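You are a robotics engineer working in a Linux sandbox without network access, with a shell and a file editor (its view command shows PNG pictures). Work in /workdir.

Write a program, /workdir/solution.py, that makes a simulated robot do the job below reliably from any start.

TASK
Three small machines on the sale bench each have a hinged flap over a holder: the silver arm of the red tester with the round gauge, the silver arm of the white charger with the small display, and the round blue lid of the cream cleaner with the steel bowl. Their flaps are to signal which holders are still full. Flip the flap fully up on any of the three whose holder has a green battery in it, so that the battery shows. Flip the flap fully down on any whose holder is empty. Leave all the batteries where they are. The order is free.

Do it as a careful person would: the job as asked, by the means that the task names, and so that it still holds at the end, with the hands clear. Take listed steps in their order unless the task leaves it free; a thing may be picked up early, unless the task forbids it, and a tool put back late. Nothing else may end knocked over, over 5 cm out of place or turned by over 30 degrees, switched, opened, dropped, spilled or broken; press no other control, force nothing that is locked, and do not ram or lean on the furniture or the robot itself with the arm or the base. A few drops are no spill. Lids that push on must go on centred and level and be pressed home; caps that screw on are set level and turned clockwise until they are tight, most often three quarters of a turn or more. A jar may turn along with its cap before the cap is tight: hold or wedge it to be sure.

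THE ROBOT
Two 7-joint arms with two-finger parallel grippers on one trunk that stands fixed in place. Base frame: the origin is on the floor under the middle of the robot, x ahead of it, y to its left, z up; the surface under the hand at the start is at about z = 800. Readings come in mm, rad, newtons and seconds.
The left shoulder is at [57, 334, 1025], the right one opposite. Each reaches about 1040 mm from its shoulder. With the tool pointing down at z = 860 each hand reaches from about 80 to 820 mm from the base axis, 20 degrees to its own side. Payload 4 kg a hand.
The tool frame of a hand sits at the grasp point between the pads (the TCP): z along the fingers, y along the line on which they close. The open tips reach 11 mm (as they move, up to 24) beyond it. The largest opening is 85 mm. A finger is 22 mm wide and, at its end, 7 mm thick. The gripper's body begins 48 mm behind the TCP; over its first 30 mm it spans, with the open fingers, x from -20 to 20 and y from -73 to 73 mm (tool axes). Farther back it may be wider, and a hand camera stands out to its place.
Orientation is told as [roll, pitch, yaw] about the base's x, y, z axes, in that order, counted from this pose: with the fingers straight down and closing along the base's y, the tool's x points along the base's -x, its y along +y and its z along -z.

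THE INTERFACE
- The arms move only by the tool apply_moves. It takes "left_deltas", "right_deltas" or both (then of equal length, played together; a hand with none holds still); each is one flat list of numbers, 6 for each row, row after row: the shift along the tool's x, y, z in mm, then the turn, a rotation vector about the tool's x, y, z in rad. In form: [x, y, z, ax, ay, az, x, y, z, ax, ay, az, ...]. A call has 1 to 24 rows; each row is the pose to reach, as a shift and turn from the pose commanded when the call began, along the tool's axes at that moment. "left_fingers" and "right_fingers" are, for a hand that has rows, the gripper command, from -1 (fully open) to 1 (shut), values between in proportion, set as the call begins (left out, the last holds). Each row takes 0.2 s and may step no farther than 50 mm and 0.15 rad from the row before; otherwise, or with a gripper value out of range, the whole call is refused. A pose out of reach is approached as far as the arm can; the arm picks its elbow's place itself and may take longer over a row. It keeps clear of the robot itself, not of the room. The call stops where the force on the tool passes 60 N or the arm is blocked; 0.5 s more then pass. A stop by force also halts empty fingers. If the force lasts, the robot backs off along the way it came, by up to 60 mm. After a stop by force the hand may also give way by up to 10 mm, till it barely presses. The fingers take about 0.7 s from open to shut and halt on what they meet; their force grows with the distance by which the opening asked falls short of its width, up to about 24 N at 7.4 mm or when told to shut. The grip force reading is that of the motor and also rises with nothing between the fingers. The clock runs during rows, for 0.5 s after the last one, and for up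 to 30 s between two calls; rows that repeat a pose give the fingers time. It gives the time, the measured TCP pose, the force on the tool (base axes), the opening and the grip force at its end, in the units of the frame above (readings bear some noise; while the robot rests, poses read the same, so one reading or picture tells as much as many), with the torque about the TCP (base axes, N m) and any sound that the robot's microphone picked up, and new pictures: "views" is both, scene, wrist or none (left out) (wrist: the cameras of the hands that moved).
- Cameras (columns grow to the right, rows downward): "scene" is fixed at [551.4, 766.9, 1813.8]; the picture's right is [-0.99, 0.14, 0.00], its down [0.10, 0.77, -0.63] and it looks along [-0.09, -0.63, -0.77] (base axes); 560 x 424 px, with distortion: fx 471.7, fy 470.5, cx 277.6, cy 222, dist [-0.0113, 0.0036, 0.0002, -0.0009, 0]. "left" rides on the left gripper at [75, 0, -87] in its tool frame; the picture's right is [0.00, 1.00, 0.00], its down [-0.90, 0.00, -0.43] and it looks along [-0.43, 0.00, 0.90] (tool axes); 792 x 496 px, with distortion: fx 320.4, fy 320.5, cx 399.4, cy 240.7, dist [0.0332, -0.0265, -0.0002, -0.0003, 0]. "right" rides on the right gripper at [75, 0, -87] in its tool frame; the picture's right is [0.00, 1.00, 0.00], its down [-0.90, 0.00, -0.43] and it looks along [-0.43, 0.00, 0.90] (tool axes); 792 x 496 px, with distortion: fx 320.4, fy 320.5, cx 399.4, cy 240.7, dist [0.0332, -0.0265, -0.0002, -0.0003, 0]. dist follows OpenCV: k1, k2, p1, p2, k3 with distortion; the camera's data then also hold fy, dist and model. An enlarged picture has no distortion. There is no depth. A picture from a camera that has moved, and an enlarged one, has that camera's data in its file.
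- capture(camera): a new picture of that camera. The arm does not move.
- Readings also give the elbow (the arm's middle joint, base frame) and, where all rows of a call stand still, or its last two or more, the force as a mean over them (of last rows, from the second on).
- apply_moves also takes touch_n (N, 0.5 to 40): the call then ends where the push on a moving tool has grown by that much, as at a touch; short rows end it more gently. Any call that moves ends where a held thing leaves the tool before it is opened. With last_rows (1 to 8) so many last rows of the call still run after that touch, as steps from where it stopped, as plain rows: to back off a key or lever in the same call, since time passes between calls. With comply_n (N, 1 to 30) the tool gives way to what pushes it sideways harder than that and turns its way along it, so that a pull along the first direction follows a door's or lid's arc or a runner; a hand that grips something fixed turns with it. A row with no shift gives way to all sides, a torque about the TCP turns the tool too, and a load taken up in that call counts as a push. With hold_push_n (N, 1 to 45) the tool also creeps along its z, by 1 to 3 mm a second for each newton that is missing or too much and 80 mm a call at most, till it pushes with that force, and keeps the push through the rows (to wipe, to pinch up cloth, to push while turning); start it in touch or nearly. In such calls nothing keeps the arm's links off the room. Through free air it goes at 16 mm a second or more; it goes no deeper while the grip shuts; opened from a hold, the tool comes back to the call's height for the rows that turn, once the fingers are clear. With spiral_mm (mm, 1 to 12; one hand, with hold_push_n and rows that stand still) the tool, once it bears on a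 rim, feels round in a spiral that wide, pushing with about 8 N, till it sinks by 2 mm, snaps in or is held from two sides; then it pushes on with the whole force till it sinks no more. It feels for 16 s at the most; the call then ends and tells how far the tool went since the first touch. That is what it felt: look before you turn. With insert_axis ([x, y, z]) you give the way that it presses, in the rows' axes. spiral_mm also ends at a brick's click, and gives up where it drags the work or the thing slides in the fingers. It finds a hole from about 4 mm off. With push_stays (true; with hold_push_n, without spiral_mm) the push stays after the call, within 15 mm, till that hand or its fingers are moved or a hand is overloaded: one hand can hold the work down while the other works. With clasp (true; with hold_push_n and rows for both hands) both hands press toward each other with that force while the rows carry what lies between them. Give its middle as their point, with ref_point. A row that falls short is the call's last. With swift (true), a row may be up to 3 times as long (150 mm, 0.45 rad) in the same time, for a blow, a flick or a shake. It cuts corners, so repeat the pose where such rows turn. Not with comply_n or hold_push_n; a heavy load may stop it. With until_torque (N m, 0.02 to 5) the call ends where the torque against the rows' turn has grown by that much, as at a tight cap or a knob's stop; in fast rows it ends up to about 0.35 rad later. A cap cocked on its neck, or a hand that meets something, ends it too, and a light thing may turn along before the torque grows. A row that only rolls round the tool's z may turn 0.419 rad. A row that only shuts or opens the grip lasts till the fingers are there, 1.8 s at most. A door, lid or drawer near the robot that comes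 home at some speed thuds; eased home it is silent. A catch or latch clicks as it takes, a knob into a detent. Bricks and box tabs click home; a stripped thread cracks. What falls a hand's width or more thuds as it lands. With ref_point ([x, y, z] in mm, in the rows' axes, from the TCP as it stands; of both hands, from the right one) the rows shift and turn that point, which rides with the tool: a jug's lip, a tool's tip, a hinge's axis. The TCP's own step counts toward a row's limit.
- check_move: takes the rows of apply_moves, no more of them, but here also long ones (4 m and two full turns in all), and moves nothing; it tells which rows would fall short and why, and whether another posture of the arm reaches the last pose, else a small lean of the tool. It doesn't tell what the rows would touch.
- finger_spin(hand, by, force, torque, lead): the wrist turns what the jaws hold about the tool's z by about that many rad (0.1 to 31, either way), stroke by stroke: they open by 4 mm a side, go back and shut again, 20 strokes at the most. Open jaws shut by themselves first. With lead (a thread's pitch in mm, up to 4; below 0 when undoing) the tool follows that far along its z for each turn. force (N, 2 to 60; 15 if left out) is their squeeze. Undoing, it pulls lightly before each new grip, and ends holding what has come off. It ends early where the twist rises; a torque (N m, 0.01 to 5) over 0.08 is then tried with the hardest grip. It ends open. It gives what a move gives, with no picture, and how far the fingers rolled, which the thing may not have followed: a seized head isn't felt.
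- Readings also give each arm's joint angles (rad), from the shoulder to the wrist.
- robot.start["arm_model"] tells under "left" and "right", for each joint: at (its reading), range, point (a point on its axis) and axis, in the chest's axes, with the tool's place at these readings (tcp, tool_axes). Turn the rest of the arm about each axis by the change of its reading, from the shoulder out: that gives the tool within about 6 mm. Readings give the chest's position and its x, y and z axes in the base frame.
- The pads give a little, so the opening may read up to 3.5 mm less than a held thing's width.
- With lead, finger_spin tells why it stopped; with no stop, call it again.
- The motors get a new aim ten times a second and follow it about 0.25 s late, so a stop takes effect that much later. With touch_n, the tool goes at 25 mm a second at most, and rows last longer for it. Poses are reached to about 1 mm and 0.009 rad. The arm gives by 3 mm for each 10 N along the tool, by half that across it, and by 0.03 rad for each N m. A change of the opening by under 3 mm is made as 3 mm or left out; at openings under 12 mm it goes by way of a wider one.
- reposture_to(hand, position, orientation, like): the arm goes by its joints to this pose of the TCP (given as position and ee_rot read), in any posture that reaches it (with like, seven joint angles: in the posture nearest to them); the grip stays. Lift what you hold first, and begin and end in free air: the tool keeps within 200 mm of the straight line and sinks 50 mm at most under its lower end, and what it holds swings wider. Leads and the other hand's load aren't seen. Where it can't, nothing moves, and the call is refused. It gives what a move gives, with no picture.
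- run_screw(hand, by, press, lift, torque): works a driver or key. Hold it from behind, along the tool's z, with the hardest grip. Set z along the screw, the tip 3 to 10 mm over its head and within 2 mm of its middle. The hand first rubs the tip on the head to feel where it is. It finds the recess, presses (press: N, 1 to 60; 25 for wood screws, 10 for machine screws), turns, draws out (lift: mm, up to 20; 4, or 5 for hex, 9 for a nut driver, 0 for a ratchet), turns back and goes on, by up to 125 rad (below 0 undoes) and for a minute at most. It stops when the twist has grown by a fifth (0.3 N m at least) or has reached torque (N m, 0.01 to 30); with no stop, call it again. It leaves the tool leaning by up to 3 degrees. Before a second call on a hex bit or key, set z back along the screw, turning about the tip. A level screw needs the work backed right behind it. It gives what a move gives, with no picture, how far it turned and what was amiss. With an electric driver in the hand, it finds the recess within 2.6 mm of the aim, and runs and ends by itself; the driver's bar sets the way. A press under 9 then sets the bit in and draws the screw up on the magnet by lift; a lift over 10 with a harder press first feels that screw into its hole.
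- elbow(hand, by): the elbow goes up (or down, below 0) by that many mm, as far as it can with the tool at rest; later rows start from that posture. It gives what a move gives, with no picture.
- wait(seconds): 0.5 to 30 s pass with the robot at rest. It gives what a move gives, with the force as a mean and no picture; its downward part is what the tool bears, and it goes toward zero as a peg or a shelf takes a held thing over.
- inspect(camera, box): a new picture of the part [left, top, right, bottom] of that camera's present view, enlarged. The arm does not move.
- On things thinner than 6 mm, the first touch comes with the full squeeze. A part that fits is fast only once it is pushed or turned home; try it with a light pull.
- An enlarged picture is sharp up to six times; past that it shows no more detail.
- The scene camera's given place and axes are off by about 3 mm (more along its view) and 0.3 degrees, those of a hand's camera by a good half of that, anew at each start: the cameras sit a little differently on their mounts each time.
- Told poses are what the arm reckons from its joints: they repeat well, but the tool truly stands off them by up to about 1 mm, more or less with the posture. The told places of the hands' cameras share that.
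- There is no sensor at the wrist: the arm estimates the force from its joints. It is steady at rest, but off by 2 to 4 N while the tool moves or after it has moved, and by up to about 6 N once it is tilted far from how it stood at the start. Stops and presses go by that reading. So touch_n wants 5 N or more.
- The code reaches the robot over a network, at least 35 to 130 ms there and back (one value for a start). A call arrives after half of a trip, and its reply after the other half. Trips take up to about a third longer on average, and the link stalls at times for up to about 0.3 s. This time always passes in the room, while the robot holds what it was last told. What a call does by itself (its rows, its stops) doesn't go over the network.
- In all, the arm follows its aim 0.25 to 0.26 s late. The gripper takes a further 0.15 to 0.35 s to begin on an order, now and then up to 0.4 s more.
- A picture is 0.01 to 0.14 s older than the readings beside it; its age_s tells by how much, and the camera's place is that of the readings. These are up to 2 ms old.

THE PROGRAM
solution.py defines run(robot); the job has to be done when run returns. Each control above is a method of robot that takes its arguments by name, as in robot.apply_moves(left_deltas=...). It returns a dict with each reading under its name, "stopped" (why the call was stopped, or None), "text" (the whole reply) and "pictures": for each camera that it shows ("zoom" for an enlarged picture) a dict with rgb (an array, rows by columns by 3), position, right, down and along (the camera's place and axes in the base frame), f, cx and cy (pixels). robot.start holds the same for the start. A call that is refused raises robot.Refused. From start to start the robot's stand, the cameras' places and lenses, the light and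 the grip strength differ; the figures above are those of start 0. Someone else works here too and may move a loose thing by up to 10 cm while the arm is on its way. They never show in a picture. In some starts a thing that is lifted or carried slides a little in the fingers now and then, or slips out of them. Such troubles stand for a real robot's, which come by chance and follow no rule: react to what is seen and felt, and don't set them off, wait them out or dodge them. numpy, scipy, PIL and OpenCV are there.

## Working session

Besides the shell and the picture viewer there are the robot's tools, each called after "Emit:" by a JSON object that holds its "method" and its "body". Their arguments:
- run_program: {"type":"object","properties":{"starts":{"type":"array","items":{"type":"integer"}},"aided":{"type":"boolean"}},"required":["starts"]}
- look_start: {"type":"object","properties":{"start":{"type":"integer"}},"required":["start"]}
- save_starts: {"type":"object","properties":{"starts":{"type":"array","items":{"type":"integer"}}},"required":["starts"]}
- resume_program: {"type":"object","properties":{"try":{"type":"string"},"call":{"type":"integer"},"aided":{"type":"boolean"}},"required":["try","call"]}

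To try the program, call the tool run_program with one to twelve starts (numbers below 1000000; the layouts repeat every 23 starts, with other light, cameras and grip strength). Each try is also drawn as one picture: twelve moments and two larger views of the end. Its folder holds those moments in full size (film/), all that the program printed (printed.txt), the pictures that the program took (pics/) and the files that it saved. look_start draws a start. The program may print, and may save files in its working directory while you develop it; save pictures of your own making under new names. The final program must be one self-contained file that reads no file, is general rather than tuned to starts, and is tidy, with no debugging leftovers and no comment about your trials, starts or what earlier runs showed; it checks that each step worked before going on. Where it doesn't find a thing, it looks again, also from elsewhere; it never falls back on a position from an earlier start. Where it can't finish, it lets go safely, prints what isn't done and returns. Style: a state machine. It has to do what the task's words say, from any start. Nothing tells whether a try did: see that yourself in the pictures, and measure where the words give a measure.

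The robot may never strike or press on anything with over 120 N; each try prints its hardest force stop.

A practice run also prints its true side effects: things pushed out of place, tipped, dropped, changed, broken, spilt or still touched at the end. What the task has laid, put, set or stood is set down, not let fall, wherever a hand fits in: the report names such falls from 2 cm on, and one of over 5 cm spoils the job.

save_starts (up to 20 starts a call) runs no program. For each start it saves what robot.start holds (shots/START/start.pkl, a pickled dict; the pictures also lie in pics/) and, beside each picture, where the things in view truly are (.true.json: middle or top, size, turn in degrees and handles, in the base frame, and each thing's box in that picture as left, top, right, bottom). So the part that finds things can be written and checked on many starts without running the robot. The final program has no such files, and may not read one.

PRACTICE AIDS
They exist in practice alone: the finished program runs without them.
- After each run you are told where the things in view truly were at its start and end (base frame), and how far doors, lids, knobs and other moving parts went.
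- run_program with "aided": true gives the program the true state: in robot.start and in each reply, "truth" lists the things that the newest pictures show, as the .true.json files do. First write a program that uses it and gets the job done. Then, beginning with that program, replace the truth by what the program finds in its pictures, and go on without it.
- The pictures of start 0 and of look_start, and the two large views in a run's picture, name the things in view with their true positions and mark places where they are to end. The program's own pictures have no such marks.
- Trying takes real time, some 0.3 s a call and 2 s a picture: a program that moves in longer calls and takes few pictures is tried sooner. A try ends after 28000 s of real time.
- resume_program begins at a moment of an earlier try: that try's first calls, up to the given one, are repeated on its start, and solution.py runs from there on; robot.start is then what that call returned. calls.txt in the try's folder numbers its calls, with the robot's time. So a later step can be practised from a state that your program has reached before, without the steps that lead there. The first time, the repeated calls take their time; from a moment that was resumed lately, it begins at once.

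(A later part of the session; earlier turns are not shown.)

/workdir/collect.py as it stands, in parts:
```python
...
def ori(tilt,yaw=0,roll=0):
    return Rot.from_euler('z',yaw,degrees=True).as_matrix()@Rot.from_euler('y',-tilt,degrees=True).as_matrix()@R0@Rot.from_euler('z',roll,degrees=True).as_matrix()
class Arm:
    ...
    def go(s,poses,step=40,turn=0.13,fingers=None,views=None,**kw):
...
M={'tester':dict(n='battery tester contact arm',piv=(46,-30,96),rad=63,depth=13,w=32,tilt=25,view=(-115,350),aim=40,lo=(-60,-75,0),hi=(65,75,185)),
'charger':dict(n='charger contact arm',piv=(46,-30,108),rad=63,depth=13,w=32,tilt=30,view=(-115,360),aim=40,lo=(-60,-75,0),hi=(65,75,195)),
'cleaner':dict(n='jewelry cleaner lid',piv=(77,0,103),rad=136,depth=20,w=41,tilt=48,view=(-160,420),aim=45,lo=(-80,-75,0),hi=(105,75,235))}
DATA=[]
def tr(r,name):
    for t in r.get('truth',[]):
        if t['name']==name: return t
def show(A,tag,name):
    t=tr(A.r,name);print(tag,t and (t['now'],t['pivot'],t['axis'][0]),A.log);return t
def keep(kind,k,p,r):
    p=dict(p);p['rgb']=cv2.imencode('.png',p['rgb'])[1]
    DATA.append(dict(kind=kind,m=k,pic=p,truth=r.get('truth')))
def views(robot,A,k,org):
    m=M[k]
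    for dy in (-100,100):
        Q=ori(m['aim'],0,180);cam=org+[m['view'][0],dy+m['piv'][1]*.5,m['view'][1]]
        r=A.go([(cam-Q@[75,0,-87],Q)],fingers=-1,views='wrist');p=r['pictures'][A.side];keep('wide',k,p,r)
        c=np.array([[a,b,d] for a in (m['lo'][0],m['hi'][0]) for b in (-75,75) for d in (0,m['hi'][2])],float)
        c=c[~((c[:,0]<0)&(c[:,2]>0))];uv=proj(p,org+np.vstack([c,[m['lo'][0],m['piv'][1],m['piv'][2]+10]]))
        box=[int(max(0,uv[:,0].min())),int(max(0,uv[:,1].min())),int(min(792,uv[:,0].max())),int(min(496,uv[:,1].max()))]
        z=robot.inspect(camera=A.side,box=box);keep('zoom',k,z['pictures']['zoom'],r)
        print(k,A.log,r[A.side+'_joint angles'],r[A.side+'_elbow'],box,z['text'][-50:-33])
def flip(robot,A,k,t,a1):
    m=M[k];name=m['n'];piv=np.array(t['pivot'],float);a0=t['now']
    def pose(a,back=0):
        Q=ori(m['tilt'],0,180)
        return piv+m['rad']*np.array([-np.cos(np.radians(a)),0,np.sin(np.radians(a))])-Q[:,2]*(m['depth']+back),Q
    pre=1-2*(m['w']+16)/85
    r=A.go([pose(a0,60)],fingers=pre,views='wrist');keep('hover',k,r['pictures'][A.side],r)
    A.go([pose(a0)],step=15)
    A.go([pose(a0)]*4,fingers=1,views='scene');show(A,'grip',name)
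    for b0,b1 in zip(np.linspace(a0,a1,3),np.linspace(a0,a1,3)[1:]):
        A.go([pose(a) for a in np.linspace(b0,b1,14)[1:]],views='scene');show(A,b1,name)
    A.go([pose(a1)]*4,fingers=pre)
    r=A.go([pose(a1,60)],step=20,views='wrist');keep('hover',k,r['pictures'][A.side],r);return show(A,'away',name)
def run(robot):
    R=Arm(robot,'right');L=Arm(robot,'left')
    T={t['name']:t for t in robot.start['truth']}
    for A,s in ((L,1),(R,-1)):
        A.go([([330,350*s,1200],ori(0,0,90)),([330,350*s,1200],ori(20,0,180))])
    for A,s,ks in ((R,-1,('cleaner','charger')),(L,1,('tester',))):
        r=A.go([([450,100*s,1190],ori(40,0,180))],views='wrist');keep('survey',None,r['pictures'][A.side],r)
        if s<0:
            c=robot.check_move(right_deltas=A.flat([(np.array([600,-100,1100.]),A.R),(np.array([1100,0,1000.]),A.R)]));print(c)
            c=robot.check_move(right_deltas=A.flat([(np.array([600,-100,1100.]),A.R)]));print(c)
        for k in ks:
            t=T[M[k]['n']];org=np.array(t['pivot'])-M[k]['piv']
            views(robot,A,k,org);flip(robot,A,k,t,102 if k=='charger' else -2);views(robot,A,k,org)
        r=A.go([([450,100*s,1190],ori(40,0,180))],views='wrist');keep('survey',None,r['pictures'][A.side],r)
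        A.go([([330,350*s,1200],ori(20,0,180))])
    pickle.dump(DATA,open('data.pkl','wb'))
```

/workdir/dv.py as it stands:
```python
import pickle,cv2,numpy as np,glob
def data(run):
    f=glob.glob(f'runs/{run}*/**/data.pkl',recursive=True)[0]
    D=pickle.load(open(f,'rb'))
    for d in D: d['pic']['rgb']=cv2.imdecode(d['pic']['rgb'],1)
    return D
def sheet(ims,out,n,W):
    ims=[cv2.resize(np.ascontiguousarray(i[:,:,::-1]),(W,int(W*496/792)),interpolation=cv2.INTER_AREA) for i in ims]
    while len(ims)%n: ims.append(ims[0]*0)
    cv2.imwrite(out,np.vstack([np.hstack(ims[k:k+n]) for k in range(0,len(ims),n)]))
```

```bash
cd /workdir; cat > main.py <<'E'
"""Set the flaps of three bench machines: up over a green battery, down over an empty holder.

The hand cameras find each machine by its colours, fix its pose by the screws in its top and
read the flap's angle and the holder's content. A flap that stands wrong is pinched by its loop
handle, along the hinge's direction, and carried round the hinge; then it is looked at again.

Lengths are in mm and angles in degrees. A machine's pose is (x, y, z, yaw) in the base frame.
Its own frame lies under the middle of its housing, with x to its back and z up.
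"""
from dataclasses import dataclass

import cv2
import numpy as np
from scipy.ndimage import map_coordinates
from scipy.optimize import least_squares
from scipy.spatial.transform import Rotation

BENCH_Z = 800.0
DOWN, UP = 0.0, 100.0
ANGLE_TOLERANCE = 3.0
SEE_PAST_LID = 75.0
MAX_LOOKS, MAX_FLIPS = 10, 5

FULL_OPENING = 85.0
FINGER_ROOM = 8.0
HOVER = 60.0
CAMERA_IN_TOOL = np.array([75.0, 0.0, -87.0])
TOOL_DOWN = np.diag([-1.0, 1.0, -1.0])
SIDE_SIGN = {"left": 1.0, "right": -1.0}

# Places of the TCP from which a hand scans the bench, with y towards the hand's own side.
SURVEY_SPOTS = [(450, 100, 1190), (480, 330, 1190), (520, 0, 1170), (380, 200, 1220)]
SURVEY_TILT = 40.0
REST_SPOT, REST_TILT = (330, 350, 1200), 20.0


class StepFailed(Exception):
    """A step did not turn out as it should."""


# ---------------------------------------------------------------- shapes of the machines

def grid(*axes):
    return np.stack(np.meshgrid(*axes, indexing="ij"), -1).reshape(-1, len(axes)).astype(float)


def circle(centre, radius, count=16):
    turn = np.linspace(0, 2 * np.pi, count, endpoint=False)
    return centre + radius * np.stack([np.cos(turn), np.sin(turn), 0 * turn], -1)


def place(pose, points):
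    """Machine points in the base frame, for one pose or for an array of poses."""
    x, y, z, yaw = np.moveaxis(np.asarray(pose, float)[..., None], -2, 0)
    px, py, pz = np.atleast_2d(points).T
    cos, sin = np.cos(np.radians(yaw)), np.sin(np.radians(yaw))
    return np.stack([x + cos * px - sin * py, y + sin * px + cos * py, z + pz], -1)


@dataclass
class Flap:
    """A flap lying shut, with its hinge along y at the origin and its free end towards -x."""
    colour: str           # what sets its outline off from the background
    outline: np.ndarray   # points on the centre line of its rim
    outward: np.ndarray   # at each of them, the direction in which the flap ends
    rim_radius: float
    length: float
    handle_width: float
    grip_radius: float    # how far from the hinge the handle swivels between the pads
    grip_depth: float     # how far beyond the TCP that spot is held
    hides_holder: bool


def contact_arm():
    rods = grid(np.arange(-77, -60, 4), [-12, 12], [0])
    bar = grid([-83], np.arange(-6, 7, 2), [0])
    outward = np.array([[0.0, 1, 0]] * len(rods) + [[1.0, 0, 0]] * len(bar))
    loop = np.vstack([rods, bar])
    return Flap("dark", np.vstack([loop, loop]), np.vstack([outward, -outward]), rim_radius=4.0,
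                length=87.0, handle_width=32.0, grip_radius=61.0, grip_depth=13.0,
                hides_holder=False)


def round_lid():
    return Flap("blue", circle([-67.0, 0, 0], 60.5, 48), circle(0.0, 1.0, 48), rim_radius=2.0,
                length=135.0, handle_width=40.0, grip_radius=138.0, grip_depth=20.0,
                hides_holder=True)


@dataclass
class Machine:
    name: str
    colour: str
    size: tuple            # of the housing
    hinge: tuple
    flap: Flap
    holder: tuple          # middle of the holder's mouth
    holder_radius: float
    holder_colour: str
    grip_tilt: float       # forward lean of the tool on the handle
    viewpoint: tuple       # the camera looks from either side of this point
    view_tilt: float
    pose: np.ndarray = None
    angle: float = None
    full: bool = None
    looks: int = 0
    flips: int = 0

    def screws(self):
        length, width, top = self.size
        x, y = length / 2 - 12, width / 2 - 12
        return grid([-x, x], [-y, y], [top])

    def front_points(self):
        length, width, top = self.size
        return grid(np.array([4, 12, 20]) - length / 2, np.linspace(-1, 1, 7) * (width / 2 - 8), [top])

    def flank_points(self):
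        length, width, top = self.size
        return grid(np.linspace(-1, 1, 7) * (length / 2 - 8), [6 - width / 2, width / 2 - 6], [top])

    def outside_points(self):
        length, width, top = self.size
        across, along = np.linspace(-1, 1, 7) * width / 2, np.linspace(-1, 1, 5) * length / 2
        return np.vstack([grid([-length / 2 - 5], across, [0]),
                          grid([length / 2 + 5], across, [top]),
                          grid(along, [-width / 2 - 5, width / 2 + 5], [0, top])])

    def holder_points(self):
        return circle(np.array(self.holder), 0.8 * self.holder_radius, 12)

    def swung(self, points, angle):
        """Flap points in the machine's frame, with the flap at that angle."""
        return self.hinge + Rotation.from_euler("y", angle, degrees=True).apply(points)

    def bounds(self):
        """Base-frame points that enclose the housing and the flap's whole sweep."""
        length, width, _ = self.size
        foot = grid([-length / 2 - 10, length / 2 + 10], [-width / 2 - 10, width / 2 + 10], [0])
        tips = [self.swung([-self.flap.length - 8, 0, 0], angle) for angle in (DOWN, 50.0, UP)]
        return place(self.pose, np.vstack([foot, *tips]))

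    def goal(self):
        """Where the flap belongs; one that hides its holder goes up first, for a look."""
        return DOWN if self.full is False else UP


def bench_machines():
    return [
        Machine("cream cleaner", "cream", size=(150, 140, 50.5), hinge=(77, 0, 103),
                flap=round_lid(), holder=(10, 0, 100), holder_radius=55, holder_colour="steel",
                grip_tilt=48, viewpoint=(-160, 0, 420), view_tilt=45),
        Machine("white charger", "cream", size=(110, 140, 40.5), hinge=(46, -30, 108),
                flap=contact_arm(), holder=(5, -30, 64), holder_radius=22, holder_colour="green",
                grip_tilt=30, viewpoint=(-115, -15, 360), view_tilt=40),
        Machine("red tester", "red", size=(110, 140, 28.5), hinge=(46, -30, 96),
                flap=contact_arm(), holder=(5, -30, 52), holder_radius=22, holder_colour="black",
                grip_tilt=25, viewpoint=(-115, -15, 350), view_tilt=40),
    ]


# ---------------------------------------------------------------- seeing

def ramp(value, start, end):
    return np.clip((value - start) / (end - start), 0, 1)


class View:
    """A picture with its camera. Its colours are log ratios, counted from the bench's wood."""

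    def __init__(self, picture, wood=None):
        self.picture = picture
        self.position = np.array(picture["position"], float)
        self.axes = np.array([picture[axis] for axis in ("right", "down", "along")], float)
        self.height, self.width = picture["rgb"].shape[:2]
        smooth = cv2.GaussianBlur(picture["rgb"].astype(np.float32), (0, 0), 0.8)
        red, green, blue = np.moveaxis(np.log(smooth + 4), -1, 0)
        tones = np.stack([red - green, green - blue, green], -1)
        self.wood = self.wood_tone(tones) if wood is None else wood
        self.redness, self.yellowness, self.brightness = np.moveaxis(tones - self.wood, -1, 0)

    @staticmethod
    def wood_tone(tones):
        tones = tones[::4, ::4].reshape(-1, 3)
        woody = (np.abs(tones[:, 0] - 0.38) < 0.25) & (np.abs(tones[:, 1] - 0.55) < 0.22)
        return np.median(tones[woody] if woody.any() else tones, axis=0)

    def likeness(self, colour):
        """For each pixel, from 0 to 1, how well it fits the named colour."""
        red, yellow, bright = self.redness, self.yellowness, self.brightness
        if colour == "cream":
            return ramp(np.hypot(red + 0.2, yellow + 0.24), 0.2, 0.12) * ramp(bright, -0.15, 0.1)
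        if colour == "red":
            return ramp(red, 0.35, 0.55)
        if colour == "blue":
            return ramp(red + yellow, -0.65, -0.95)
        if colour == "green":
            return np.maximum(ramp(red, -0.25, -0.4), ramp(bright, -0.2, -0.5))
        if colour == "black":
            return ramp(red, 0.35, 0.15) * ramp(yellow, -0.05, -0.2)
        if colour == "steel":
            return ramp(yellow, -0.1, -0.2) * (1 - self.likeness("cream"))
        if colour == "battery":
            return ramp(red, -0.5, -0.6) * ramp(yellow, -0.05, 0.05)
        raise ValueError(colour)

    def pixels(self, points):
        """Columns and rows of base-frame points."""
        picture = self.picture
        right, down, along = np.moveaxis((points - self.position) @ self.axes.T, -1, 0)
        x, y = right / np.maximum(along, 1.0), down / np.maximum(along, 1.0)
        k1, k2, p1, p2, k3 = picture.get("dist", np.zeros(5))
        r2 = np.minimum(x * x + y * y, 2.5)
        radial = 1 + r2 * (k1 + r2 * (k2 + r2 * k3))
        x, y = (x * radial + 2 * p1 * x * y + p2 * (r2 + 2 * x * x),
                y * radial + 2 * p2 * x * y + p1 * (r2 + 2 * y * y))
        return np.stack([picture["cx"] + picture["f"] * x,
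                         picture["cy"] + picture.get("fy", picture["f"]) * y], -1)

    def sample(self, image, points, outside=0.0):
        column, row = np.moveaxis(self.pixels(points), -1, 0)
        return map_coordinates(image, [row, column], order=1, cval=outside)

    def box(self, points):
        pixels = np.clip(self.pixels(points), 0, [self.width, self.height])
        return [int(edge) for edge in (*pixels.min(0), *pixels.max(0))]


def locate(view, machine):
    """The rough pose of the machine, searched over the whole picture, and how well it fits."""
    body, holder = view.likeness(machine.colour), view.likeness(machine.holder_colour)

    def fit(poses):
        def share(image, points, outside=0.0):
            return view.sample(image, place(poses, points), outside).mean(-1)
        return (share(body, machine.front_points()) * share(body, machine.flank_points())
                * (1 - share(body, machine.outside_points(), 0.5)) ** 2
                * share(holder, machine.holder_points()))

    poses = grid(np.arange(300, 1100, 8), np.arange(-800, 800, 8), [BENCH_Z], np.arange(-40, 41, 8))
    poses = poses[view.sample(body, place(poses, machine.front_points()[10]))[:, 0] > 0.5]
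    if not len(poses):
        return None, 0.0
    steps = np.arange(-10, 11, 2)
    poses = poses[fit(poses).argmax()] + grid(steps, steps, [0], steps)
    fits = fit(poses)
    return poses[fits >= 0.95 * fits.max()].mean(0), fits.max()


def find_screws(view, machine, reach):
    """The screws seen within reach of their expected places, as (number, base-frame point)."""
    signal = view.redness if machine.colour == "red" else view.brightness
    body = view.likeness(machine.colour)
    head = np.vstack([circle(0.0, 0.8, 4), circle(0.0, 1.7, 8)])
    collar = circle(0.0, 4.8, 12)
    steps = np.arange(-reach, reach + 0.1, 0.5)
    found = []
    for number, expected in enumerate(place(machine.pose, machine.screws())):
        spots = expected + grid(steps, steps, [0])
        rings = spots[:, None] + collar
        contrast = (view.sample(signal, rings, -9.0).min(1)
                    - view.sample(signal, spots[:, None] + head, 9.0).mean(1))
        contrast[view.sample(body, rings).mean(1) < 0.4] = 0.0
        if contrast.max() > 0.15:
            near = np.linalg.norm(spots - spots[contrast.argmax()], axis=1) < 2.5
            weights = near * np.maximum(contrast - contrast.max() / 2, 0)
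            found.append((number, np.average(spots, axis=0, weights=weights)))
    return found


def fit_pose(views, machine):
    """The pose that puts the machine's screws on the lines of sight to the screws seen."""
    sights = [(number, view.position, point - view.position)
              for view in views for number, point in find_screws(view, machine, 12.0)]
    while len(sights) >= 4:
        numbers, origins, lines = map(np.array, zip(*sights))
        lines = lines / np.linalg.norm(lines, axis=1, keepdims=True)

        def misses(pose):
            return np.cross(place(pose, machine.screws()[numbers]) - origins, lines).ravel()

        result = least_squares(misses, machine.pose, loss="soft_l1")
        errors = np.linalg.norm(result.fun.reshape(-1, 3), axis=1)
        if errors.max() < 1.2:
            return result.x
        del sights[errors.argmax()]
    raise StepFailed("too few of its screws show")


def outline_contrast(view, machine, signal, angle):
    """How sharply the flap's outline stands out, were the flap at that angle."""
    flap = machine.flap
    rim = place(machine.pose, machine.swung(flap.outline, angle))
    outward = place(machine.pose, machine.swung(flap.outline + flap.outward, angle)) - rim
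    tangent = place(machine.pose, machine.swung(flap.outline + np.cross(flap.outward, [0, 0, 1]),
                                                angle)) - rim
    across = np.cross(tangent, rim - view.position)
    across /= np.linalg.norm(across, axis=1, keepdims=True)
    across *= np.sign(np.sum(across * outward, axis=1, keepdims=True))
    steps = [view.sample(signal, rim + across * (flap.rim_radius - gap), np.nan)
             - view.sample(signal, rim + across * (flap.rim_radius + gap), np.nan)
             for gap in (0.7, 1.4, 2.5)]
    return np.clip(np.nan_to_num(steps), -0.3, 0.6).mean()


def flap_angle(views, machine):
    angles = np.arange(DOWN - 5, UP + 5.1, 0.5)
    contrasts = np.zeros(len(angles))
    for view in views:
        signal = -view.brightness - view.redness / 2 if machine.flap.colour == "dark" else view.likeness("blue")
        contrasts += [outline_contrast(view, machine, signal, angle) / len(views) for angle in angles]
    machine.debug = angles, contrasts
    if contrasts.max() < 0.15:
        raise StepFailed("its flap does not show")
    return float(angles[contrasts.argmax()])


def battery_area(view, machine):
    """How many square mm of a battery's green show in and over the holder's mouth."""
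    mouth = np.array(machine.holder, float)
    space = place(machine.pose, np.vstack([circle(mouth + [0, 0, rise], machine.holder_radius - 3)
                                           for rise in (0, 30)]))
    mask = np.zeros((view.height, view.width), np.uint8)
    cv2.fillConvexPoly(mask, cv2.convexHull(view.pixels(space).round().astype(np.int32)), 1)
    depth = (space.mean(0) - view.position) @ view.axes[2]
    return float((view.likeness("battery") * mask).sum() * (depth / view.picture["f"]) ** 2)
E
cat > off.py <<'E'
import sys,time
from dv import *
import main as S
np.set_printoptions(precision=1,suppress=True,linewidth=200)
N={'cleaner':(0,'jewelry cleaner lid'),'charger':(1,'charger contact arm'),'tester':(2,'battery tester contact arm')}
def truth(d,k):
    m=S.bench_machines()[N[k][0]]
    for t in d['truth']:
        if t['name']==N[k][1]:
            yaw=np.degrees(np.arctan2(-t['axis'][0],t['axis'][1]))
            o=np.array(t['pivot'])-S.place([0,0,0,yaw],m.hinge)[0]
            return m,np.r_[o,yaw],t['now']
    return m,None,None
if __name__=='__main__':
  for run in sys.argv[1:]:
    D=data(run)
    for i,d in enumerate(D):
        if d['kind']=='survey':
            v=S.View(d['pic']);o=[]
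            for k in N:
                m,tp,a=truth(d,k);p,s=S.locate(v,m)
                o.append(f'{k} {p-tp if tp is not None and p is not None else p} {s:.2f}')
            print(run,'survey',*o)
        if d['kind']=='wide' and i+3<len(D) and D[i+2]['kind']=='wide' and D[i+2]['m']==d['m'] and (i<2 or D[i-2]['kind']!='wide' or D[i-2]['m']!=d['m']):
            m,tp,a=truth(d,d['m']);W=[S.View(D[i+j]['pic']) for j in (0,2)];Z=[S.View(D[i+j+1]['pic'],w.wood) for j,w in zip((0,2),W)]
            t=time.time();L=[S.locate(w,m) for w in W];m.pose=(L[0][0]+L[1][0])/2
            txt=f"{d['m']:8s} coarse {L[0][0]-tp} {L[0][1]:.2f} {L[1][0]-tp} {L[1][1]:.2f} scr {[''.join(str(n) for n,_ in S.find_screws(z,m,12)) for z in Z]}"
            try:
                m.pose=S.fit_pose(Z,m);an=S.flap_angle(Z,m);A,C=m.debug
                he=S.place(m.pose,m.hinge)[0]-S.place(tp,m.hinge)[0]
                print(txt,'hinge',he,f'yaw {m.pose[3]-tp[3]:.1f} ang {an} true {a} c {C.max():.2f} 2nd {C[abs(A-an)>8].max():.2f} bat',[round(S.battery_area(z,m)) for z in Z],f'{time.time()-t:.1f}s')
            except S.StepFailed as e: print(txt,'FAIL',e)
        if d['kind']=='hover':
            m,tp,a=truth(d,d['m']);m.pose=tp
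            if tp is not None: print('    hover',d['m'],a,[(n,round(float(np.linalg.norm(p-S.place(tp,m.screws())[n])),1)) for n,p in S.find_screws(S.View(d['pic']),m,6)])
E
python3 off.py 008
```

```text
008 survey cleaner [ 5.   7.3  0.  -1.3] 0.36 charger [-5.  -3.3  0.  -1. ] 0.59 tester [ 3.8 -6.1  0.   1.9] 0.55
cleaner  coarse [12.5 -3.6  0.   0.4] 0.45 [10.3  4.7  0.   0. ] 0.45 scr ['01', '013'] hinge [ 2.6 -1.4 -2.3] yaw -0.4 ang 102.0 true 100.0 c 0.43 2nd 0.18 bat [0, 0] 0.5s
    hover cleaner 100.0 [(3, 0.7)]
    hover cleaner -0.0 [(0, 2.4), (1, 2.3)]
cleaner  coarse [11.9 -5.8  0.   0.7] 0.47 [19. 11.  0. -1.] 0.38 scr ['01', '01'] FAIL too few of its screws show
charger  coarse [  10.8 -221.6    0.    -1.6] 0.49 [ 1.8  0.8  0.  -1. ] 0.59 scr ['13', '1'] FAIL too few of its screws show
    hover charger 4.1 [(0, 1.5), (1, 1.8), (2, 1.3), (3, 1.8)]
    hover charger 99.7 [(2, 1.4), (3, 1.8)]
charger  coarse [   7.7 -219.5    0.    -1.7] 0.48 [ 4.3  0.5  0.  -0.6] 0.53 scr ['13', '01'] FAIL too few of its screws show
008 survey cleaner [ 5.   9.5  0.  -0.5] 0.49 charger [-6.  -2.   0.  -2.6] 0.60 tester [ 0.1 -6.3  0.   2.9] 0.60
008 survey cleaner [10.2  0.   0.  -1.6] 0.38 charger [-1.9  2.7  0.  -0.4] 0.66 tester [ 8.  0.  0. -2.] 0.53
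tester   coarse [3.3 0.9 0.  0.9] 0.58 [ 4.   2.7  0.  -0.3] 0.54 scr ['012', '012'] hinge [0.2 1.2 0.7] yaw 0.0 ang 100.0 true 100.0 c 0.41 2nd 0.10 bat [0, 0] 0.4s
    hover tester 100.0 [(2, 1.7), (3, 1.9)]
    hover tester 0.0 [(0, 1.7), (2, 1.4), (3, 2.0)]
tester   coarse [0.7 1.5 0.  2.6] 0.60 [ 3.7  0.5  0.  -1.4] 0.55 scr ['012', '01'] FAIL its flap does not show
008 survey cleaner [ 110.5 -212.2    0.   -16.8] 0.17 charger [ 4.7  4.1  0.  -1.4] 0.53 tester [10.5  0.7  0.  -0.7] 0.50
```

```bash
cd /workdir; python3 - <<'E'
s=open('collect.py').read()
s=s.replace('rad=63','rad=61').replace('rad=136','rad=138')
s=s.replace("""    for b0,b1 in zip(np.linspace(a0,a1,3),np.linspace(a0,a1,3)[1:]):
        A.go([pose(a) for a in np.linspace(b0,b1,14)[1:]],views='scene');show(A,b1,name)
""","""    mid=a1-np.sign(a1-a0)*8
    A.go([pose(a) for a in np.linspace(a0,mid,int(abs(mid-a0)/4)+2)[1:]],views='scene',touch_n=25);show(A,mid,name)
    A.go([pose(a) for a in np.linspace(mid,a1,13)[1:]],views='scene',touch_n=25);show(A,a1,name)
""").replace("        print(k,A.log,r[A.side+'_joint angles'],r[A.side+'_elbow'],box,z['text'][-50:-33])\n","")
s=s.replace("A.go([pose(a0)],step=15)","A.go([pose(a0)],step=15,touch_n=10)")
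s=s[:s.index('def run')]
s+='''
def carry(A,src,dst,tilt,lift=110,turn=0):
    Q=ori(tilt,0,180);src=np.array(src,float)-Q[:,2]*10;dst=np.array(dst,float)-Q[:,2]*10;up=np.array([0,0,lift])
    A.go([(src+up-[20,0,0],Q)],fingers=-0.2);A.go([(src-Q[:,2]*40,Q),(src,Q)],step=15);A.go([(src,Q)]*4,fingers=1);print('grip',A.log)
    z=max(src[2],dst[2])+lift;Q2=ori(tilt+turn,0,180)
    A.go([(src+[0,0,40],Q),([src[0]-20,src[1],z],Q),([dst[0]-20,dst[1],z],Q2),(dst+[0,0,40],Q2)],step=20);A.go([(dst,Q2)],step=5,touch_n=8);print('put',A.log)
    A.go([(A.p,Q2)]*4,fingers=-0.2);A.go([(A.p-Q2[:,2]*80,Q2)],step=20)
def survey(A,s):
    r=A.go([([450,100*s,1190],ori(40,0,180))],fingers=-1,views='wrist');keep('survey',None,r['pictures'][A.side],r)
def park(A,s): A.go([([330,350*s,1200],ori(20,0,180))])
'''
open('coll_base.py','w').write(s)
open('solution.py','w').write(s+'''
def run(robot):
    R=Arm(robot,'right');L=Arm(robot,'left')
    T={k:tr(robot.start,M[k]['n']) for k in M};O={k:np.array(T[k]['pivot'])-M[k]['piv'] for k in M}
    def do(A,k,a):
        T[k]=flip(robot,A,k,T[k],a);views(robot,A,k,O[k])
    try:
        for A,s in ((L,1),(R,-1)):
            A.go([([330,350*s,1200],ori(0,0,90)),([330,350*s,1200],ori(20,0,180))])
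        survey(L,1);views(robot,L,'tester',O['tester']);views(robot,L,'charger',O['charger'])
        do(L,'charger',50);do(L,'charger',100.5)
        carry(L,O['charger']+[5,-30,92],O['tester']+[5,-30,81],38)
        views(robot,L,'charger',O['charger']);views(robot,L,'tester',O['tester']);survey(L,1)
        do(L,'tester',60);do(L,'tester',4);do(L,'charger',25);do(L,'charger',-1);survey(L,1);park(L,1)
        survey(R,-1);views(robot,R,'cleaner',O['cleaner'])
        carry(R,O['charger']+[-190,10,52],O['cleaner']+[5,0,103],20)
        views(robot,R,'cleaner',O['cleaner']);survey(R,-1);views(robot,R,'charger',O['charger']);do(R,'cleaner',60)
    finally: pickle.dump(DATA,open('data.pkl','wb'))
''')
E
```

```text
(no output)
```

Emit:
{"method": "run_program", "body": {"starts": [3], "aided": true}}

```text
start 3: the program ran to its end; ended at 249 s after 132 calls; force stops 0; side effects: cell tipped; cell was pushed out of place; cell was pushed out of place; picture: runs/009_start3/film.png
truly, at the start (base frame, mm): battery tester contact arm middle [696.0, 220.0, 930.0], turned to 100.0 degrees (shut 0.0, open 100.0); jewelry cleaner lid middle [815.0, -180.0, 975.0], turned to 100.0 degrees (shut 0.0, open 100.0); charger contact arm middle [717.0, 20.0, 910.0], turned to 4.1 degrees (shut 0.0, open 100.0); daylight light bulb middle [485.0, 570.0, 869.0], turned 90.0 degrees; porch light bulb middle [485.0, 650.0, 869.0], turned 90.0 degrees; frosted light bulb middle [485.0, 730.0, 869.0], turned 90.0 degrees; flashlight battery middle [454.0, 4.0, 834.0], turned -95.0 degrees; rhinestone brooch middle [468.0, -100.0, 809.0], turned -86.0 degrees; rhinestone brooch middle [467.0, -168.0, 809.0], turned -86.0 degrees; ceramic cat figurine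 middle [475.0, 410.0, 851.0], turned -90.0 degrees; brooch box middle [495.0, -170.0, 810.0], turned -90.0 degrees; rhinestone brooch middle [469.0, -232.0, 809.0], turned -97.0 degrees; bulb holder block middle [485.0, 650.0, 820.0], turned -90.0 degrees; flashlight battery middle [452.0, 74.0, 834.0], turned -84.0 degrees; rechargeable battery middle [515.0, 60.0, 834.0], turned 90.0 degrees
truly, at the end (base frame, mm): battery tester contact arm middle [653.0, 221.0, 896.0], turned to 0.0 degrees (shut 0.0, open 100.0); jewelry cleaner lid middle [766.0, -180.0, 966.0], turned to 60.1 degrees (shut 0.0, open 100.0); charger contact arm middle [717.0, 21.0, 914.0], turned to 10.0 degrees (shut 0.0, open 100.0); rechargeable battery middle [716.0, 19.0, 880.0], turned 83.0 degrees; rechargeable battery middle [730.0, -178.0, 884.0], turned 90.0 degrees; flashlight battery middle [454.0, 4.0, 834.0], turned -95.0 degrees; rhinestone brooch middle [468.0, -100.0, 809.0], turned -86.0 degrees; jewelry cleaner start button middle [637.0, -225.0, 827.0], slid to -0.0 (shut 0.0, open 4.0); brooch box middle [495.0, -170.0, 810.0], turned -90.0 degrees; ceramic duck figurine middle [803.0, -78.0, 1354.0], turned -96.0 degrees; rhinestone brooch middle [467.0, -168.0, 809.0], turned -86.0 degrees; jewelry cleaner middle [726.0, -180.0, 850.0], turned -90.0 degrees; flashlight battery middle [452.0, 74.0, 834.0], turned -84.0 degrees; battery charger middle [705.0, 51.0, 851.0], turned -91.0 degrees; battery box middle [485.0, 70.0, 812.0], turned -90.0 degrees; ceramic rabbit figurine middle [790.0, 29.0, 1383.0], turned -91.0 degrees
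truly, parts that move: battery tester contact arm turns from 0 (shut) to 100 (open) degrees: 100 at the start, 0 to 100 on the way, 0 at the end; jewelry cleaner lid turns from 0 (shut) to 100 (open) degrees: 100 at the start, 60.1 to 100 on the way, 60.1 at the end; charger contact arm turns from 0 (shut) to 100 (open) degrees: 4.1 at the start, 4.1 to 99 on the way, 10 at the end; parcel scale tare button slides from 0 (shut) to 2 (open) mm: -0 at the start, -0 to -0 on the way, -0 at the end; gauge needle turns from 0 (shut) to 120 (open) degrees: -0 at the start, -0 to -0 on the way, -0 at the end; battery test button slides from 0 (shut) to 4 (open) mm: -0 at the start, -0 to -0 on the way, -0 at the end; bulb test button slides from 0 (shut) to 4 (open) mm: -0 at the start, -0 to -0 on the way, -0 at the end; jewelry cleaner start button slides from 0 (shut) to 4 (open) mm: -0 at the start, -0 to -0 on the way, -0 at the end
0.8 -0.5] F [-0.2, 2.5, -0.7] open 48.3 
grip l t 74.2 err [-0.9 -0.5 -0.1] F [-0.4, 2.9, -1.1] open 32.6 
l t 75.8 err [  42.6 -199.9   67.9] F [-1.3, 2.8, -0.4] open 0.0 stopped in row 6 (left hand): the held thing left the tool; the commanded pose is now the measured one
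put l t 87.0 err [-0.7  0.  -0.1] F [-0.9, 2.6, 0.7] open 0.0 
grip (99.6, [688.0, 223.0, 896.0], 0.05) l t 109.5 err [-0.1  1.9  0.9] F [0.5, 4.2, -0.3] open 31.6 
68.0 (68.7, [687.0, 222.0, 896.0], 0.06) l t 111.9 err [-0.5  2.1  1.2] F [0.5, 5.8, -0.1] open 31.6 
60 (61.4, [687.0, 221.0, 897.0], 0.06) l t 114.9 err [0.5 1.8 1.4] F [0.9, 6.2, 0.5] open 31.6 
away (60.2, [687.0, 221.0, 896.0], 0.07) l t 118.9 err [-0.3  0.2 -0.1] F [0.3, 2.4, -0.9] open 48.3 
grip (60.1, [687.0, 221.0, 896.0], 0.07) l t 130.8 err [-0.4  0.8  0.1] F [0.1, 5.7, -0.3] open 31.6 
12.0 (13.8, [687.0, 219.0, 896.0], 0.06) l t 134.0 err [-0.4  1.3  1.2] F [-1.5, 4.6, 1.2] open 31.6 
4 (5.6, [687.0, 219.0, 896.0], 0.06) l t 137.0 err [-0.8  1.   1. ] F [-1.9, 5.9, 0.9] open 31.6 
    heard: click
away (0.0, [687.0, 219.0, 896.0], 0.06) l t 140.1 err [-0.4  0.4  0.1] F [-0.7, 1.0, -1.4] open 48.3 
grip (98.8, [750.0, 20.0, 908.0], 0.01) l t 154.1 err [-0.3 -0.9  0.1] F [-1.2, 1.4, -0.2] open 31.6 
33.0 (34.2, [751.0, 21.0, 908.0], 0.01) l t 158.1 err [-0.2  0.1  0.3] F [-0.2, 2.9, 2.0] open 31.6 
25 (26.8, [751.0, 21.0, 908.0], 0.01) l t 161.1 err [-0.2  0.1  1.2] F [-1.0, 1.5, 2.8] open 31.6 
away (26.1, [751.0, 21.0, 908.0], 0.01) l t 164.1 err [-0.  -0.1 -0.5] F [-0.2, 3.4, -1.0] open 48.3 
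grip (26.0, [751.0, 20.0, 908.0], 0.01) l t 175.3 err [ 0.1 -0.9  0.9] F [-1.2, -0.7, -0.1] open 31.6 
7.0 (10.2, [751.0, 20.0, 908.0], 0.01) l t 176.9 err [ 0.4 -0.6  3.6] F [-1.3, -0.5, 1.9] open 31.6 
-1 (8.9, [751.0, 20.0, 908.0], 0.01) l t 180.0 err [ 0.6 -0.6 10.8] F [-3.8, 1.0, 9.2] open 31.6 
away (10.0, [751.0, 20.0, 908.0], 0.01) l t 184.1 err [-0.1  0.7 -1.2] F [-0.8, 3.1, -2.3] open 48.3 
grip r t 203.6 err [0.1 1.7 1.8] F [-0.3, -2.7, 1.6] open 32.6 
put r t 213.0 err [0.7 1.5 0.6] F [2.1, -0.8, 1.1] open 32.6 
grip (100.0, [802.0, -180.0, 903.0], 0.0) r t 235.3 err [0.2 0.  0.8] F [-1.1, -3.8, 1.0] open 39.1 
68.0 (68.1, [802.0, -180.0, 903.0], 0.0) r t 239.0 err [-0.  -0.3  1.3] F [2.8, -5.1, 1.5] open 38.8 
60 (60.3, [802.0, -180.0, 903.0], 0.0) r t 242.0 err [ 0.3 -0.2  1.8] F [4.0, -6.0, 2.4] open 38.8 
away (60.1, [802.0, -180.0, 903.0], 0.0) r t 245.4 err [-0.   0.5  1.3] F [1.1, -1.9, 0.4] open 57.1
```

```bash
cd /workdir; head -10 runs/009_start3/printed.txt; python3 -c "
from dv import *
D=data('009')
sheet([d['pic']['rgb'] for d in D if d['kind'] in('zoom',)][::2],'v/a.png',5,340)
"
```

```text
grip (4.1, [751.0, 20.0, 908.0], 0.0) l t 34.2 err [-1.1 -1.1  0.1] F [-0.1, -0.1, -1.4] open 31.6 
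42.0 (39.7, [751.0, 20.0, 908.0], 0.01) l t 36.8 err [-2.2 -0.7 -0.7] F [-5.2, 1.8, 0.1] open 31.6 
50 (48.4, [750.0, 20.0, 908.0], 0.01) l t 39.8 err [-2.3 -0.4 -0.1] F [-4.2, 1.7, 1.5] open 31.6 
away (49.2, [750.0, 20.0, 908.0], 0.01) l t 42.9 err [-0.6 -0.1 -0.6] F [-0.6, 2.6, 0.1] open 48.3 
grip (49.2, [750.0, 20.0, 908.0], 0.02) l t 54.0 err [-0.7 -0.4 -0. ] F [-1.9, 2.3, -0.7] open 31.6 
92.5 (90.7, [750.0, 20.0, 908.0], 0.02) l t 56.8 err [-1.3 -0.9  0.3] F [-4.5, 2.3, -0.2] open 31.6 
100.5 (98.1, [750.0, 20.0, 908.0], 0.01) l t 59.8 err [-1.6 -1.1  0.5] F [-2.5, 1.3, 0.8] open 31.6 
away (98.8, [750.0, 20.0, 908.0], 0.01) l t 62.8 err [-1.  -0.8 -0.5] F [-0.2, 2.5, -0.7] open 48.3 
grip l t 74.2 err [-0.9 -0.5 -0.1] F [-0.4, 2.9, -1.1] open 32.6 
l t 75.8 err [  42.6 -199.9   67.9] F [-1.3, 2.8, -0.4] open 0.0 stopped in row 6 (left hand): the held thing left the tool; the commanded pose is now the measured one
```

View /workdir/v/a.png

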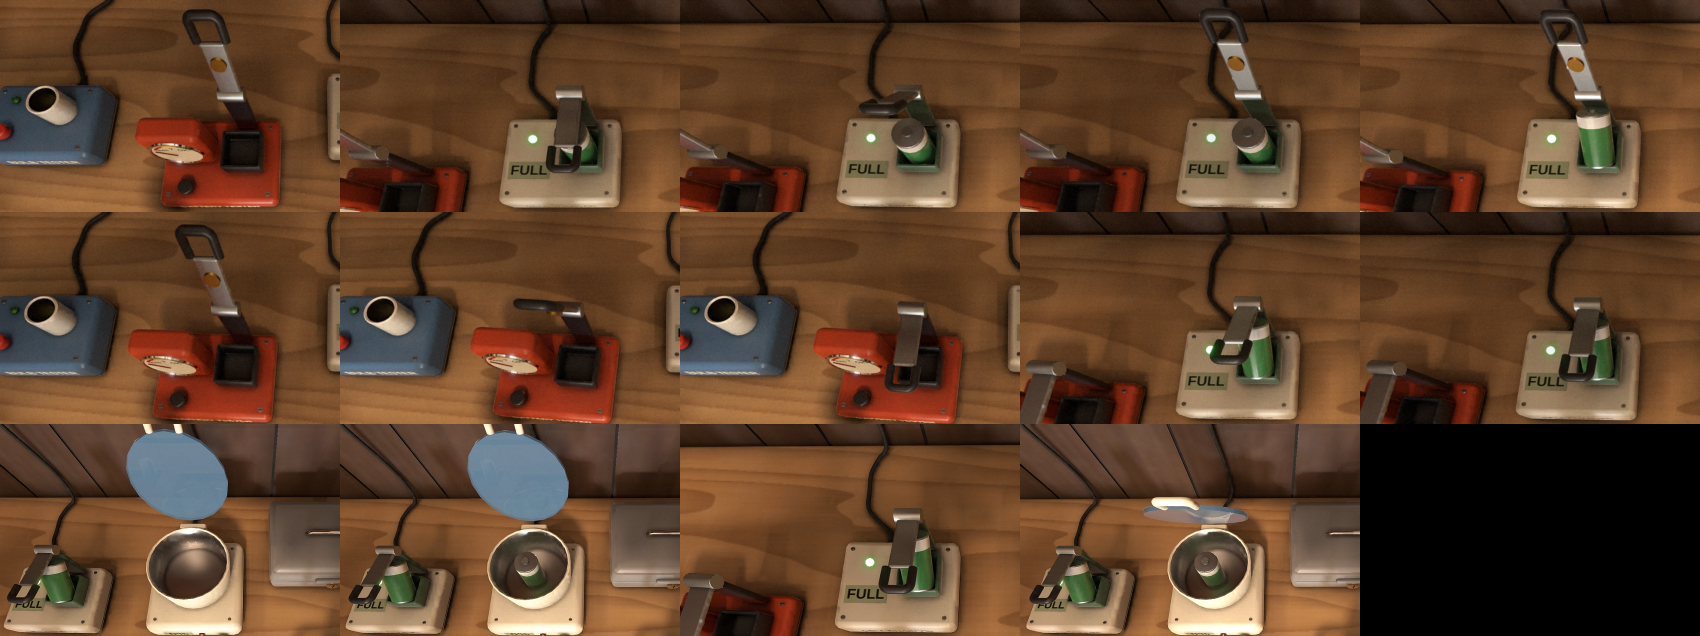

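```bash
cd /workdir; sed -i 's/rad=61/rad=62/g' coll_base.py; cat coll_base.py > solution.py; cat >> solution.py <<'E'
def run(robot):
    R=Arm(robot,'right');L=Arm(robot,'left')
    T={k:tr(robot.start,M[k]['n']) for k in M};O={k:np.array(T[k]['pivot'])-M[k]['piv'] for k in M}
    def do(A,k,a):
        T[k]=flip(robot,A,k,T[k],a);views(robot,A,k,O[k])
    try:
        for A,s in ((L,1),(R,-1)):
            A.go([([330,350*s,1200],ori(0,0,90)),([330,350*s,1200],ori(20,0,180))])
        survey(L,1);views(robot,L,'tester',O['tester'])
        carry(L,O['charger']+[-190,10,50],O['tester']+[5,-30,79],15,turn=0,lift=130) if 0 else None
        park(L,1);survey(R,-1);views(robot,R,'charger',O['charger']);do(R,'charger',102.5)
        carry(R,O['charger']+[5,-30,84],O['cleaner']+[15,0,100],45,turn=-40,lift=90)
        views(robot,R,'charger',O['charger']);views(robot,R,'cleaner',O['cleaner']);survey(R,-1);do(R,'charger',-2.5);do(R,'cleaner',-1);survey(R,-1);do(R,'cleaner',101);park(R,-1)
        survey(L,1);carry(L,O['charger']+[-190,10,48],O['tester']+[5,-30,77],28,lift=130)
        views(robot,L,'tester',O['tester']);survey(L,1);do(L,'tester',4);survey(L,1);do(L,'tester',102.5)
    finally: pickle.dump(DATA,open('data.pkl','wb'))
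E
```

```text
(no output)
```

Emit:
{"method": "run_program", "body": {"starts": [2], "aided": true}}

```text
start 2: the program ran to its end; ended at 236 s after 120 calls; force stops 0; side effects: cell tipped; cell was pushed out of place; cell was pushed out of place; picture: runs/010_start2/film.png
truly, at the start (base frame, mm): battery tester contact arm middle [696.0, 170.0, 930.0], turned to 100.0 degrees (shut 0.0, open 100.0); jewelry cleaner lid middle [815.0, -230.0, 975.0], turned to 100.0 degrees (shut 0.0, open 100.0); charger contact arm middle [717.0, -30.0, 910.0], turned to 4.1 degrees (shut 0.0, open 100.0); daylight light bulb middle [485.0, 520.0, 869.0], turned 90.0 degrees; porch light bulb middle [485.0, 600.0, 869.0], turned 90.0 degrees; frosted light bulb middle [485.0, 680.0, 869.0], turned 90.0 degrees; flashlight battery middle [454.0, -46.0, 834.0], turned -95.0 degrees; rhinestone brooch middle [468.0, -150.0, 809.0], turned -86.0 degrees; rhinestone brooch middle [467.0, -218.0, 809.0], turned -86.0 degrees; flashlight battery middle [452.0, 24.0, 834.0], turned -84.0 degrees; bulb holder block middle [485.0, 600.0, 820.0], turned -90.0 degrees; brooch box middle [495.0, -220.0, 810.0], turned -90.0 degrees; rhinestone brooch middle [469.0, -282.0, 809.0], turned -97.0 degrees; rechargeable battery middle [515.0, 10.0, 834.0], turned 90.0 degrees; ceramic cat figurine middle [475.0, 360.0, 851.0], turned -90.0 degrees; battery box middle [485.0, 20.0, 812.0], turned -90.0 degrees
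truly, at the end (base frame, mm): battery tester contact arm middle [697.0, 173.0, 930.0], turned to 99.0 degrees (shut 0.0, open 100.0); jewelry cleaner lid middle [816.0, -229.0, 975.0], turned to 100.0 degrees (shut 0.0, open 100.0); charger contact arm middle [719.0, -30.0, 908.0], turned to -0.0 degrees (shut 0.0, open 100.0); jade vase middle [475.0, 230.0, 875.0], turned -90.0 degrees; gauge needle middle [639.0, 247.0, 867.0], turned to -0.0 degrees (shut 0.0, open 120.0); ceramic cat figurine middle [475.0, 360.0, 851.0], turned -90.0 degrees; battery test button middle [610.0, 238.0, 835.0], slid to -0.0 (shut 0.0, open 4.0); rechargeable battery middle [652.0, 173.0, 862.0], turned 90.0 degrees; battery tester middle [646.0, 203.0, 847.0], turned -90.0 degrees; daylight light bulb middle [485.0, 520.0, 869.0], turned 90.0 degrees; flashlight battery middle [454.0, 94.0, 834.0], turned -87.0 degrees; bulb test button middle [675.0, 455.0, 847.0], slid to -0.0 (shut 0.0, open 4.0); bulb tester middle [695.0, 420.0, 833.0], turned -90.0 degrees; flashlight battery middle [452.0, 24.0, 834.0], turned -84.0 degrees; porch light bulb middle [485.0, 600.0, 869.0], turned 90.0 degrees; tag press lever middle [706.0, 579.0, 952.0], turned to -0.0 degrees (shut 0.0, open 38.0)
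truly, parts that move: battery tester contact arm turns from 0 (shut) to 100 (open) degrees: 100 at the start, 4.1 to 100 on the way, 99 at the end; jewelry cleaner lid turns from 0 (shut) to 100 (open) degrees: 100 at the start, -0 to 100 on the way, 100 at the end; charger contact arm turns from 0 (shut) to 100 (open) degrees: 4.1 at the start, -0 to 99.8 on the way, -0 at the end; parcel scale tare button slides from 0 (shut) to 2 (open) mm: -0 at the start, -0 to -0 on the way, -0 at the end; battery test button slides from 0 (shut) to 4 (open) mm: -0 at the start, -0 to -0 on the way, -0 at the end; gauge needle turns from 0 (shut) to 120 (open) degrees: -0 at the start, -0 to -0 on the way, -0 at the end; bulb test button slides from 0 (shut) to 4 (open) mm: -0 at the start, -0 to -0 on the way, -0 at the end; tag press lever turns from 0 (shut) to 38 (open) degrees: -0 at the start, -0 to -0 on the way, -0 at the end
[752.0, -30.0, 908.0], 0.0) r t 43.2 err [-0.8 -0.7  1.7] F [-2.3, 0.4, 0.6] open 31.7 
away (99.8, [752.0, -30.0, 908.0], 0.0) r t 46.2 err [-0.2 -0.2 -0.4] F [1.6, 0.6, -0.7] open 48.5 
grip r t 55.3 err [-0.  -0.2  0.5] F [-0.2, 1.4, 0.4] open 32.7 
put r t 62.0 err [0.2 0.  6. ] F [0.4, 0.1, 5.9] open 32.3 
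grip (99.8, [752.0, -30.0, 908.0], 0.0) r t 84.9 err [ 0.1 -0.5  1.1] F [0.1, 0.5, 0.4] open 31.7 
5.5 (7.5, [752.0, -30.0, 908.0], 0.0) r t 90.8 err [-0.4 -0.7  1.7] F [-0.5, -1.1, 2.9] open 31.7 
    heard: click
-2.5 (-0.0, [752.0, -30.0, 908.0], 0.0) r t 93.8 err [-0.7 -0.8  2.2] F [-0.6, 0.0, 5.4] open 31.7 
away (-0.0, [752.0, -30.0, 908.0], 0.0) r t 97.9 err [ 0.7 -0.5  0.3] F [1.0, 1.1, -0.6] open 48.5 
grip (99.9, [802.0, -230.0, 903.0], 0.0) r t 108.5 err [ 0.3 -1.   0.7] F [-0.9, -1.2, 0.0] open 38.9 
7.0 (6.8, [802.0, -230.0, 903.0], 0.0) r t 118.5 err [-3.1 -0.9 -0.3] F [-5.1, -3.1, 3.8] open 38.9 
    heard: thud
-1 (-0.0, [802.0, -229.0, 903.0], 0.0) r t 121.5 err [-3.1 -0.8  2.3] F [-4.6, -1.2, 5.1] open 38.9 
away (-0.0, [802.0, -229.0, 903.0], 0.0) r t 125.7 err [ 0.2 -0.2  0.3] F [-0.4, 1.3, -0.5] open 57.1 
grip (-0.0, [802.0, -230.0, 903.0], 0.0) r t 139.1 err [-0.5 -1.5  0.9] F [-0.9, -1.3, 0.8] open 39.3 
93.0 (92.3, [802.0, -229.0, 903.0], 0.0) r t 149.2 err [-0.6 -1.4  1.1] F [-1.7, -2.1, -1.6] open 38.9 
101 (100.0, [803.0, -229.0, 904.0], 0.0) r t 152.3 err [-0.7 -0.7  1.6] F [-5.6, -1.8, 0.0] open 38.9 
away (100.0, [803.0, -229.0, 903.0], 0.0) r t 156.2 err [-0.4 -0.8 -0.2] F [1.3, 2.0, -0.2] open 57.1 
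grip l t 172.4 err [-0.8 -0.1  0.3] F [0.6, -2.2, 1.8] open 32.7 
put l t 180.6 err [-0.3 -0.5 -0. ] F [0.4, -1.1, 0.7] open 32.7 
grip (99.9, [689.0, 174.0, 896.0], 0.02) l t 197.1 err [0.6 2.2 0.7] F [-1.2, 1.4, 2.5] open 31.7 
12.0 (12.3, [689.0, 173.0, 896.0], 0.02) l t 202.8 err [0.8 3.5 1.1] F [-0.8, 3.6, 3.7] open 31.7 
4 (4.1, [688.0, 173.0, 896.0], 0.02) l t 205.8 err [0.8 3.1 0.9] F [-1.5, 1.4, 5.5] open 31.7 
away (4.2, [688.0, 173.0, 896.0], 0.02) l t 209.2 err [-0.3  0.   0.1] F [0.0, -2.5, 0.4] open 48.5 
grip (4.2, [688.0, 173.0, 896.0], 0.02) l t 221.2 err [-0.3  0.3 -0.5] F [0.1, -2.2, 1.5] open 31.7 
94.5 (93.1, [690.0, 173.0, 897.0], 0.02) l t 226.9 err [-0.1 -0.4  0.4] F [-3.8, -3.0, 1.6] open 31.7 
102.5 (99.7, [691.0, 172.0, 897.0], 0.01) l t 229.9 err [-0.5 -1.2  0.6] F [-3.3, -3.2, 2.2] open 31.7 
away (99.0, [692.0, 173.0, 896.0], 0.0) l t 232.8 err [-0.2 -0.6 -0.2] F [-0.7, -2.8, 0.0] open 48.5
```

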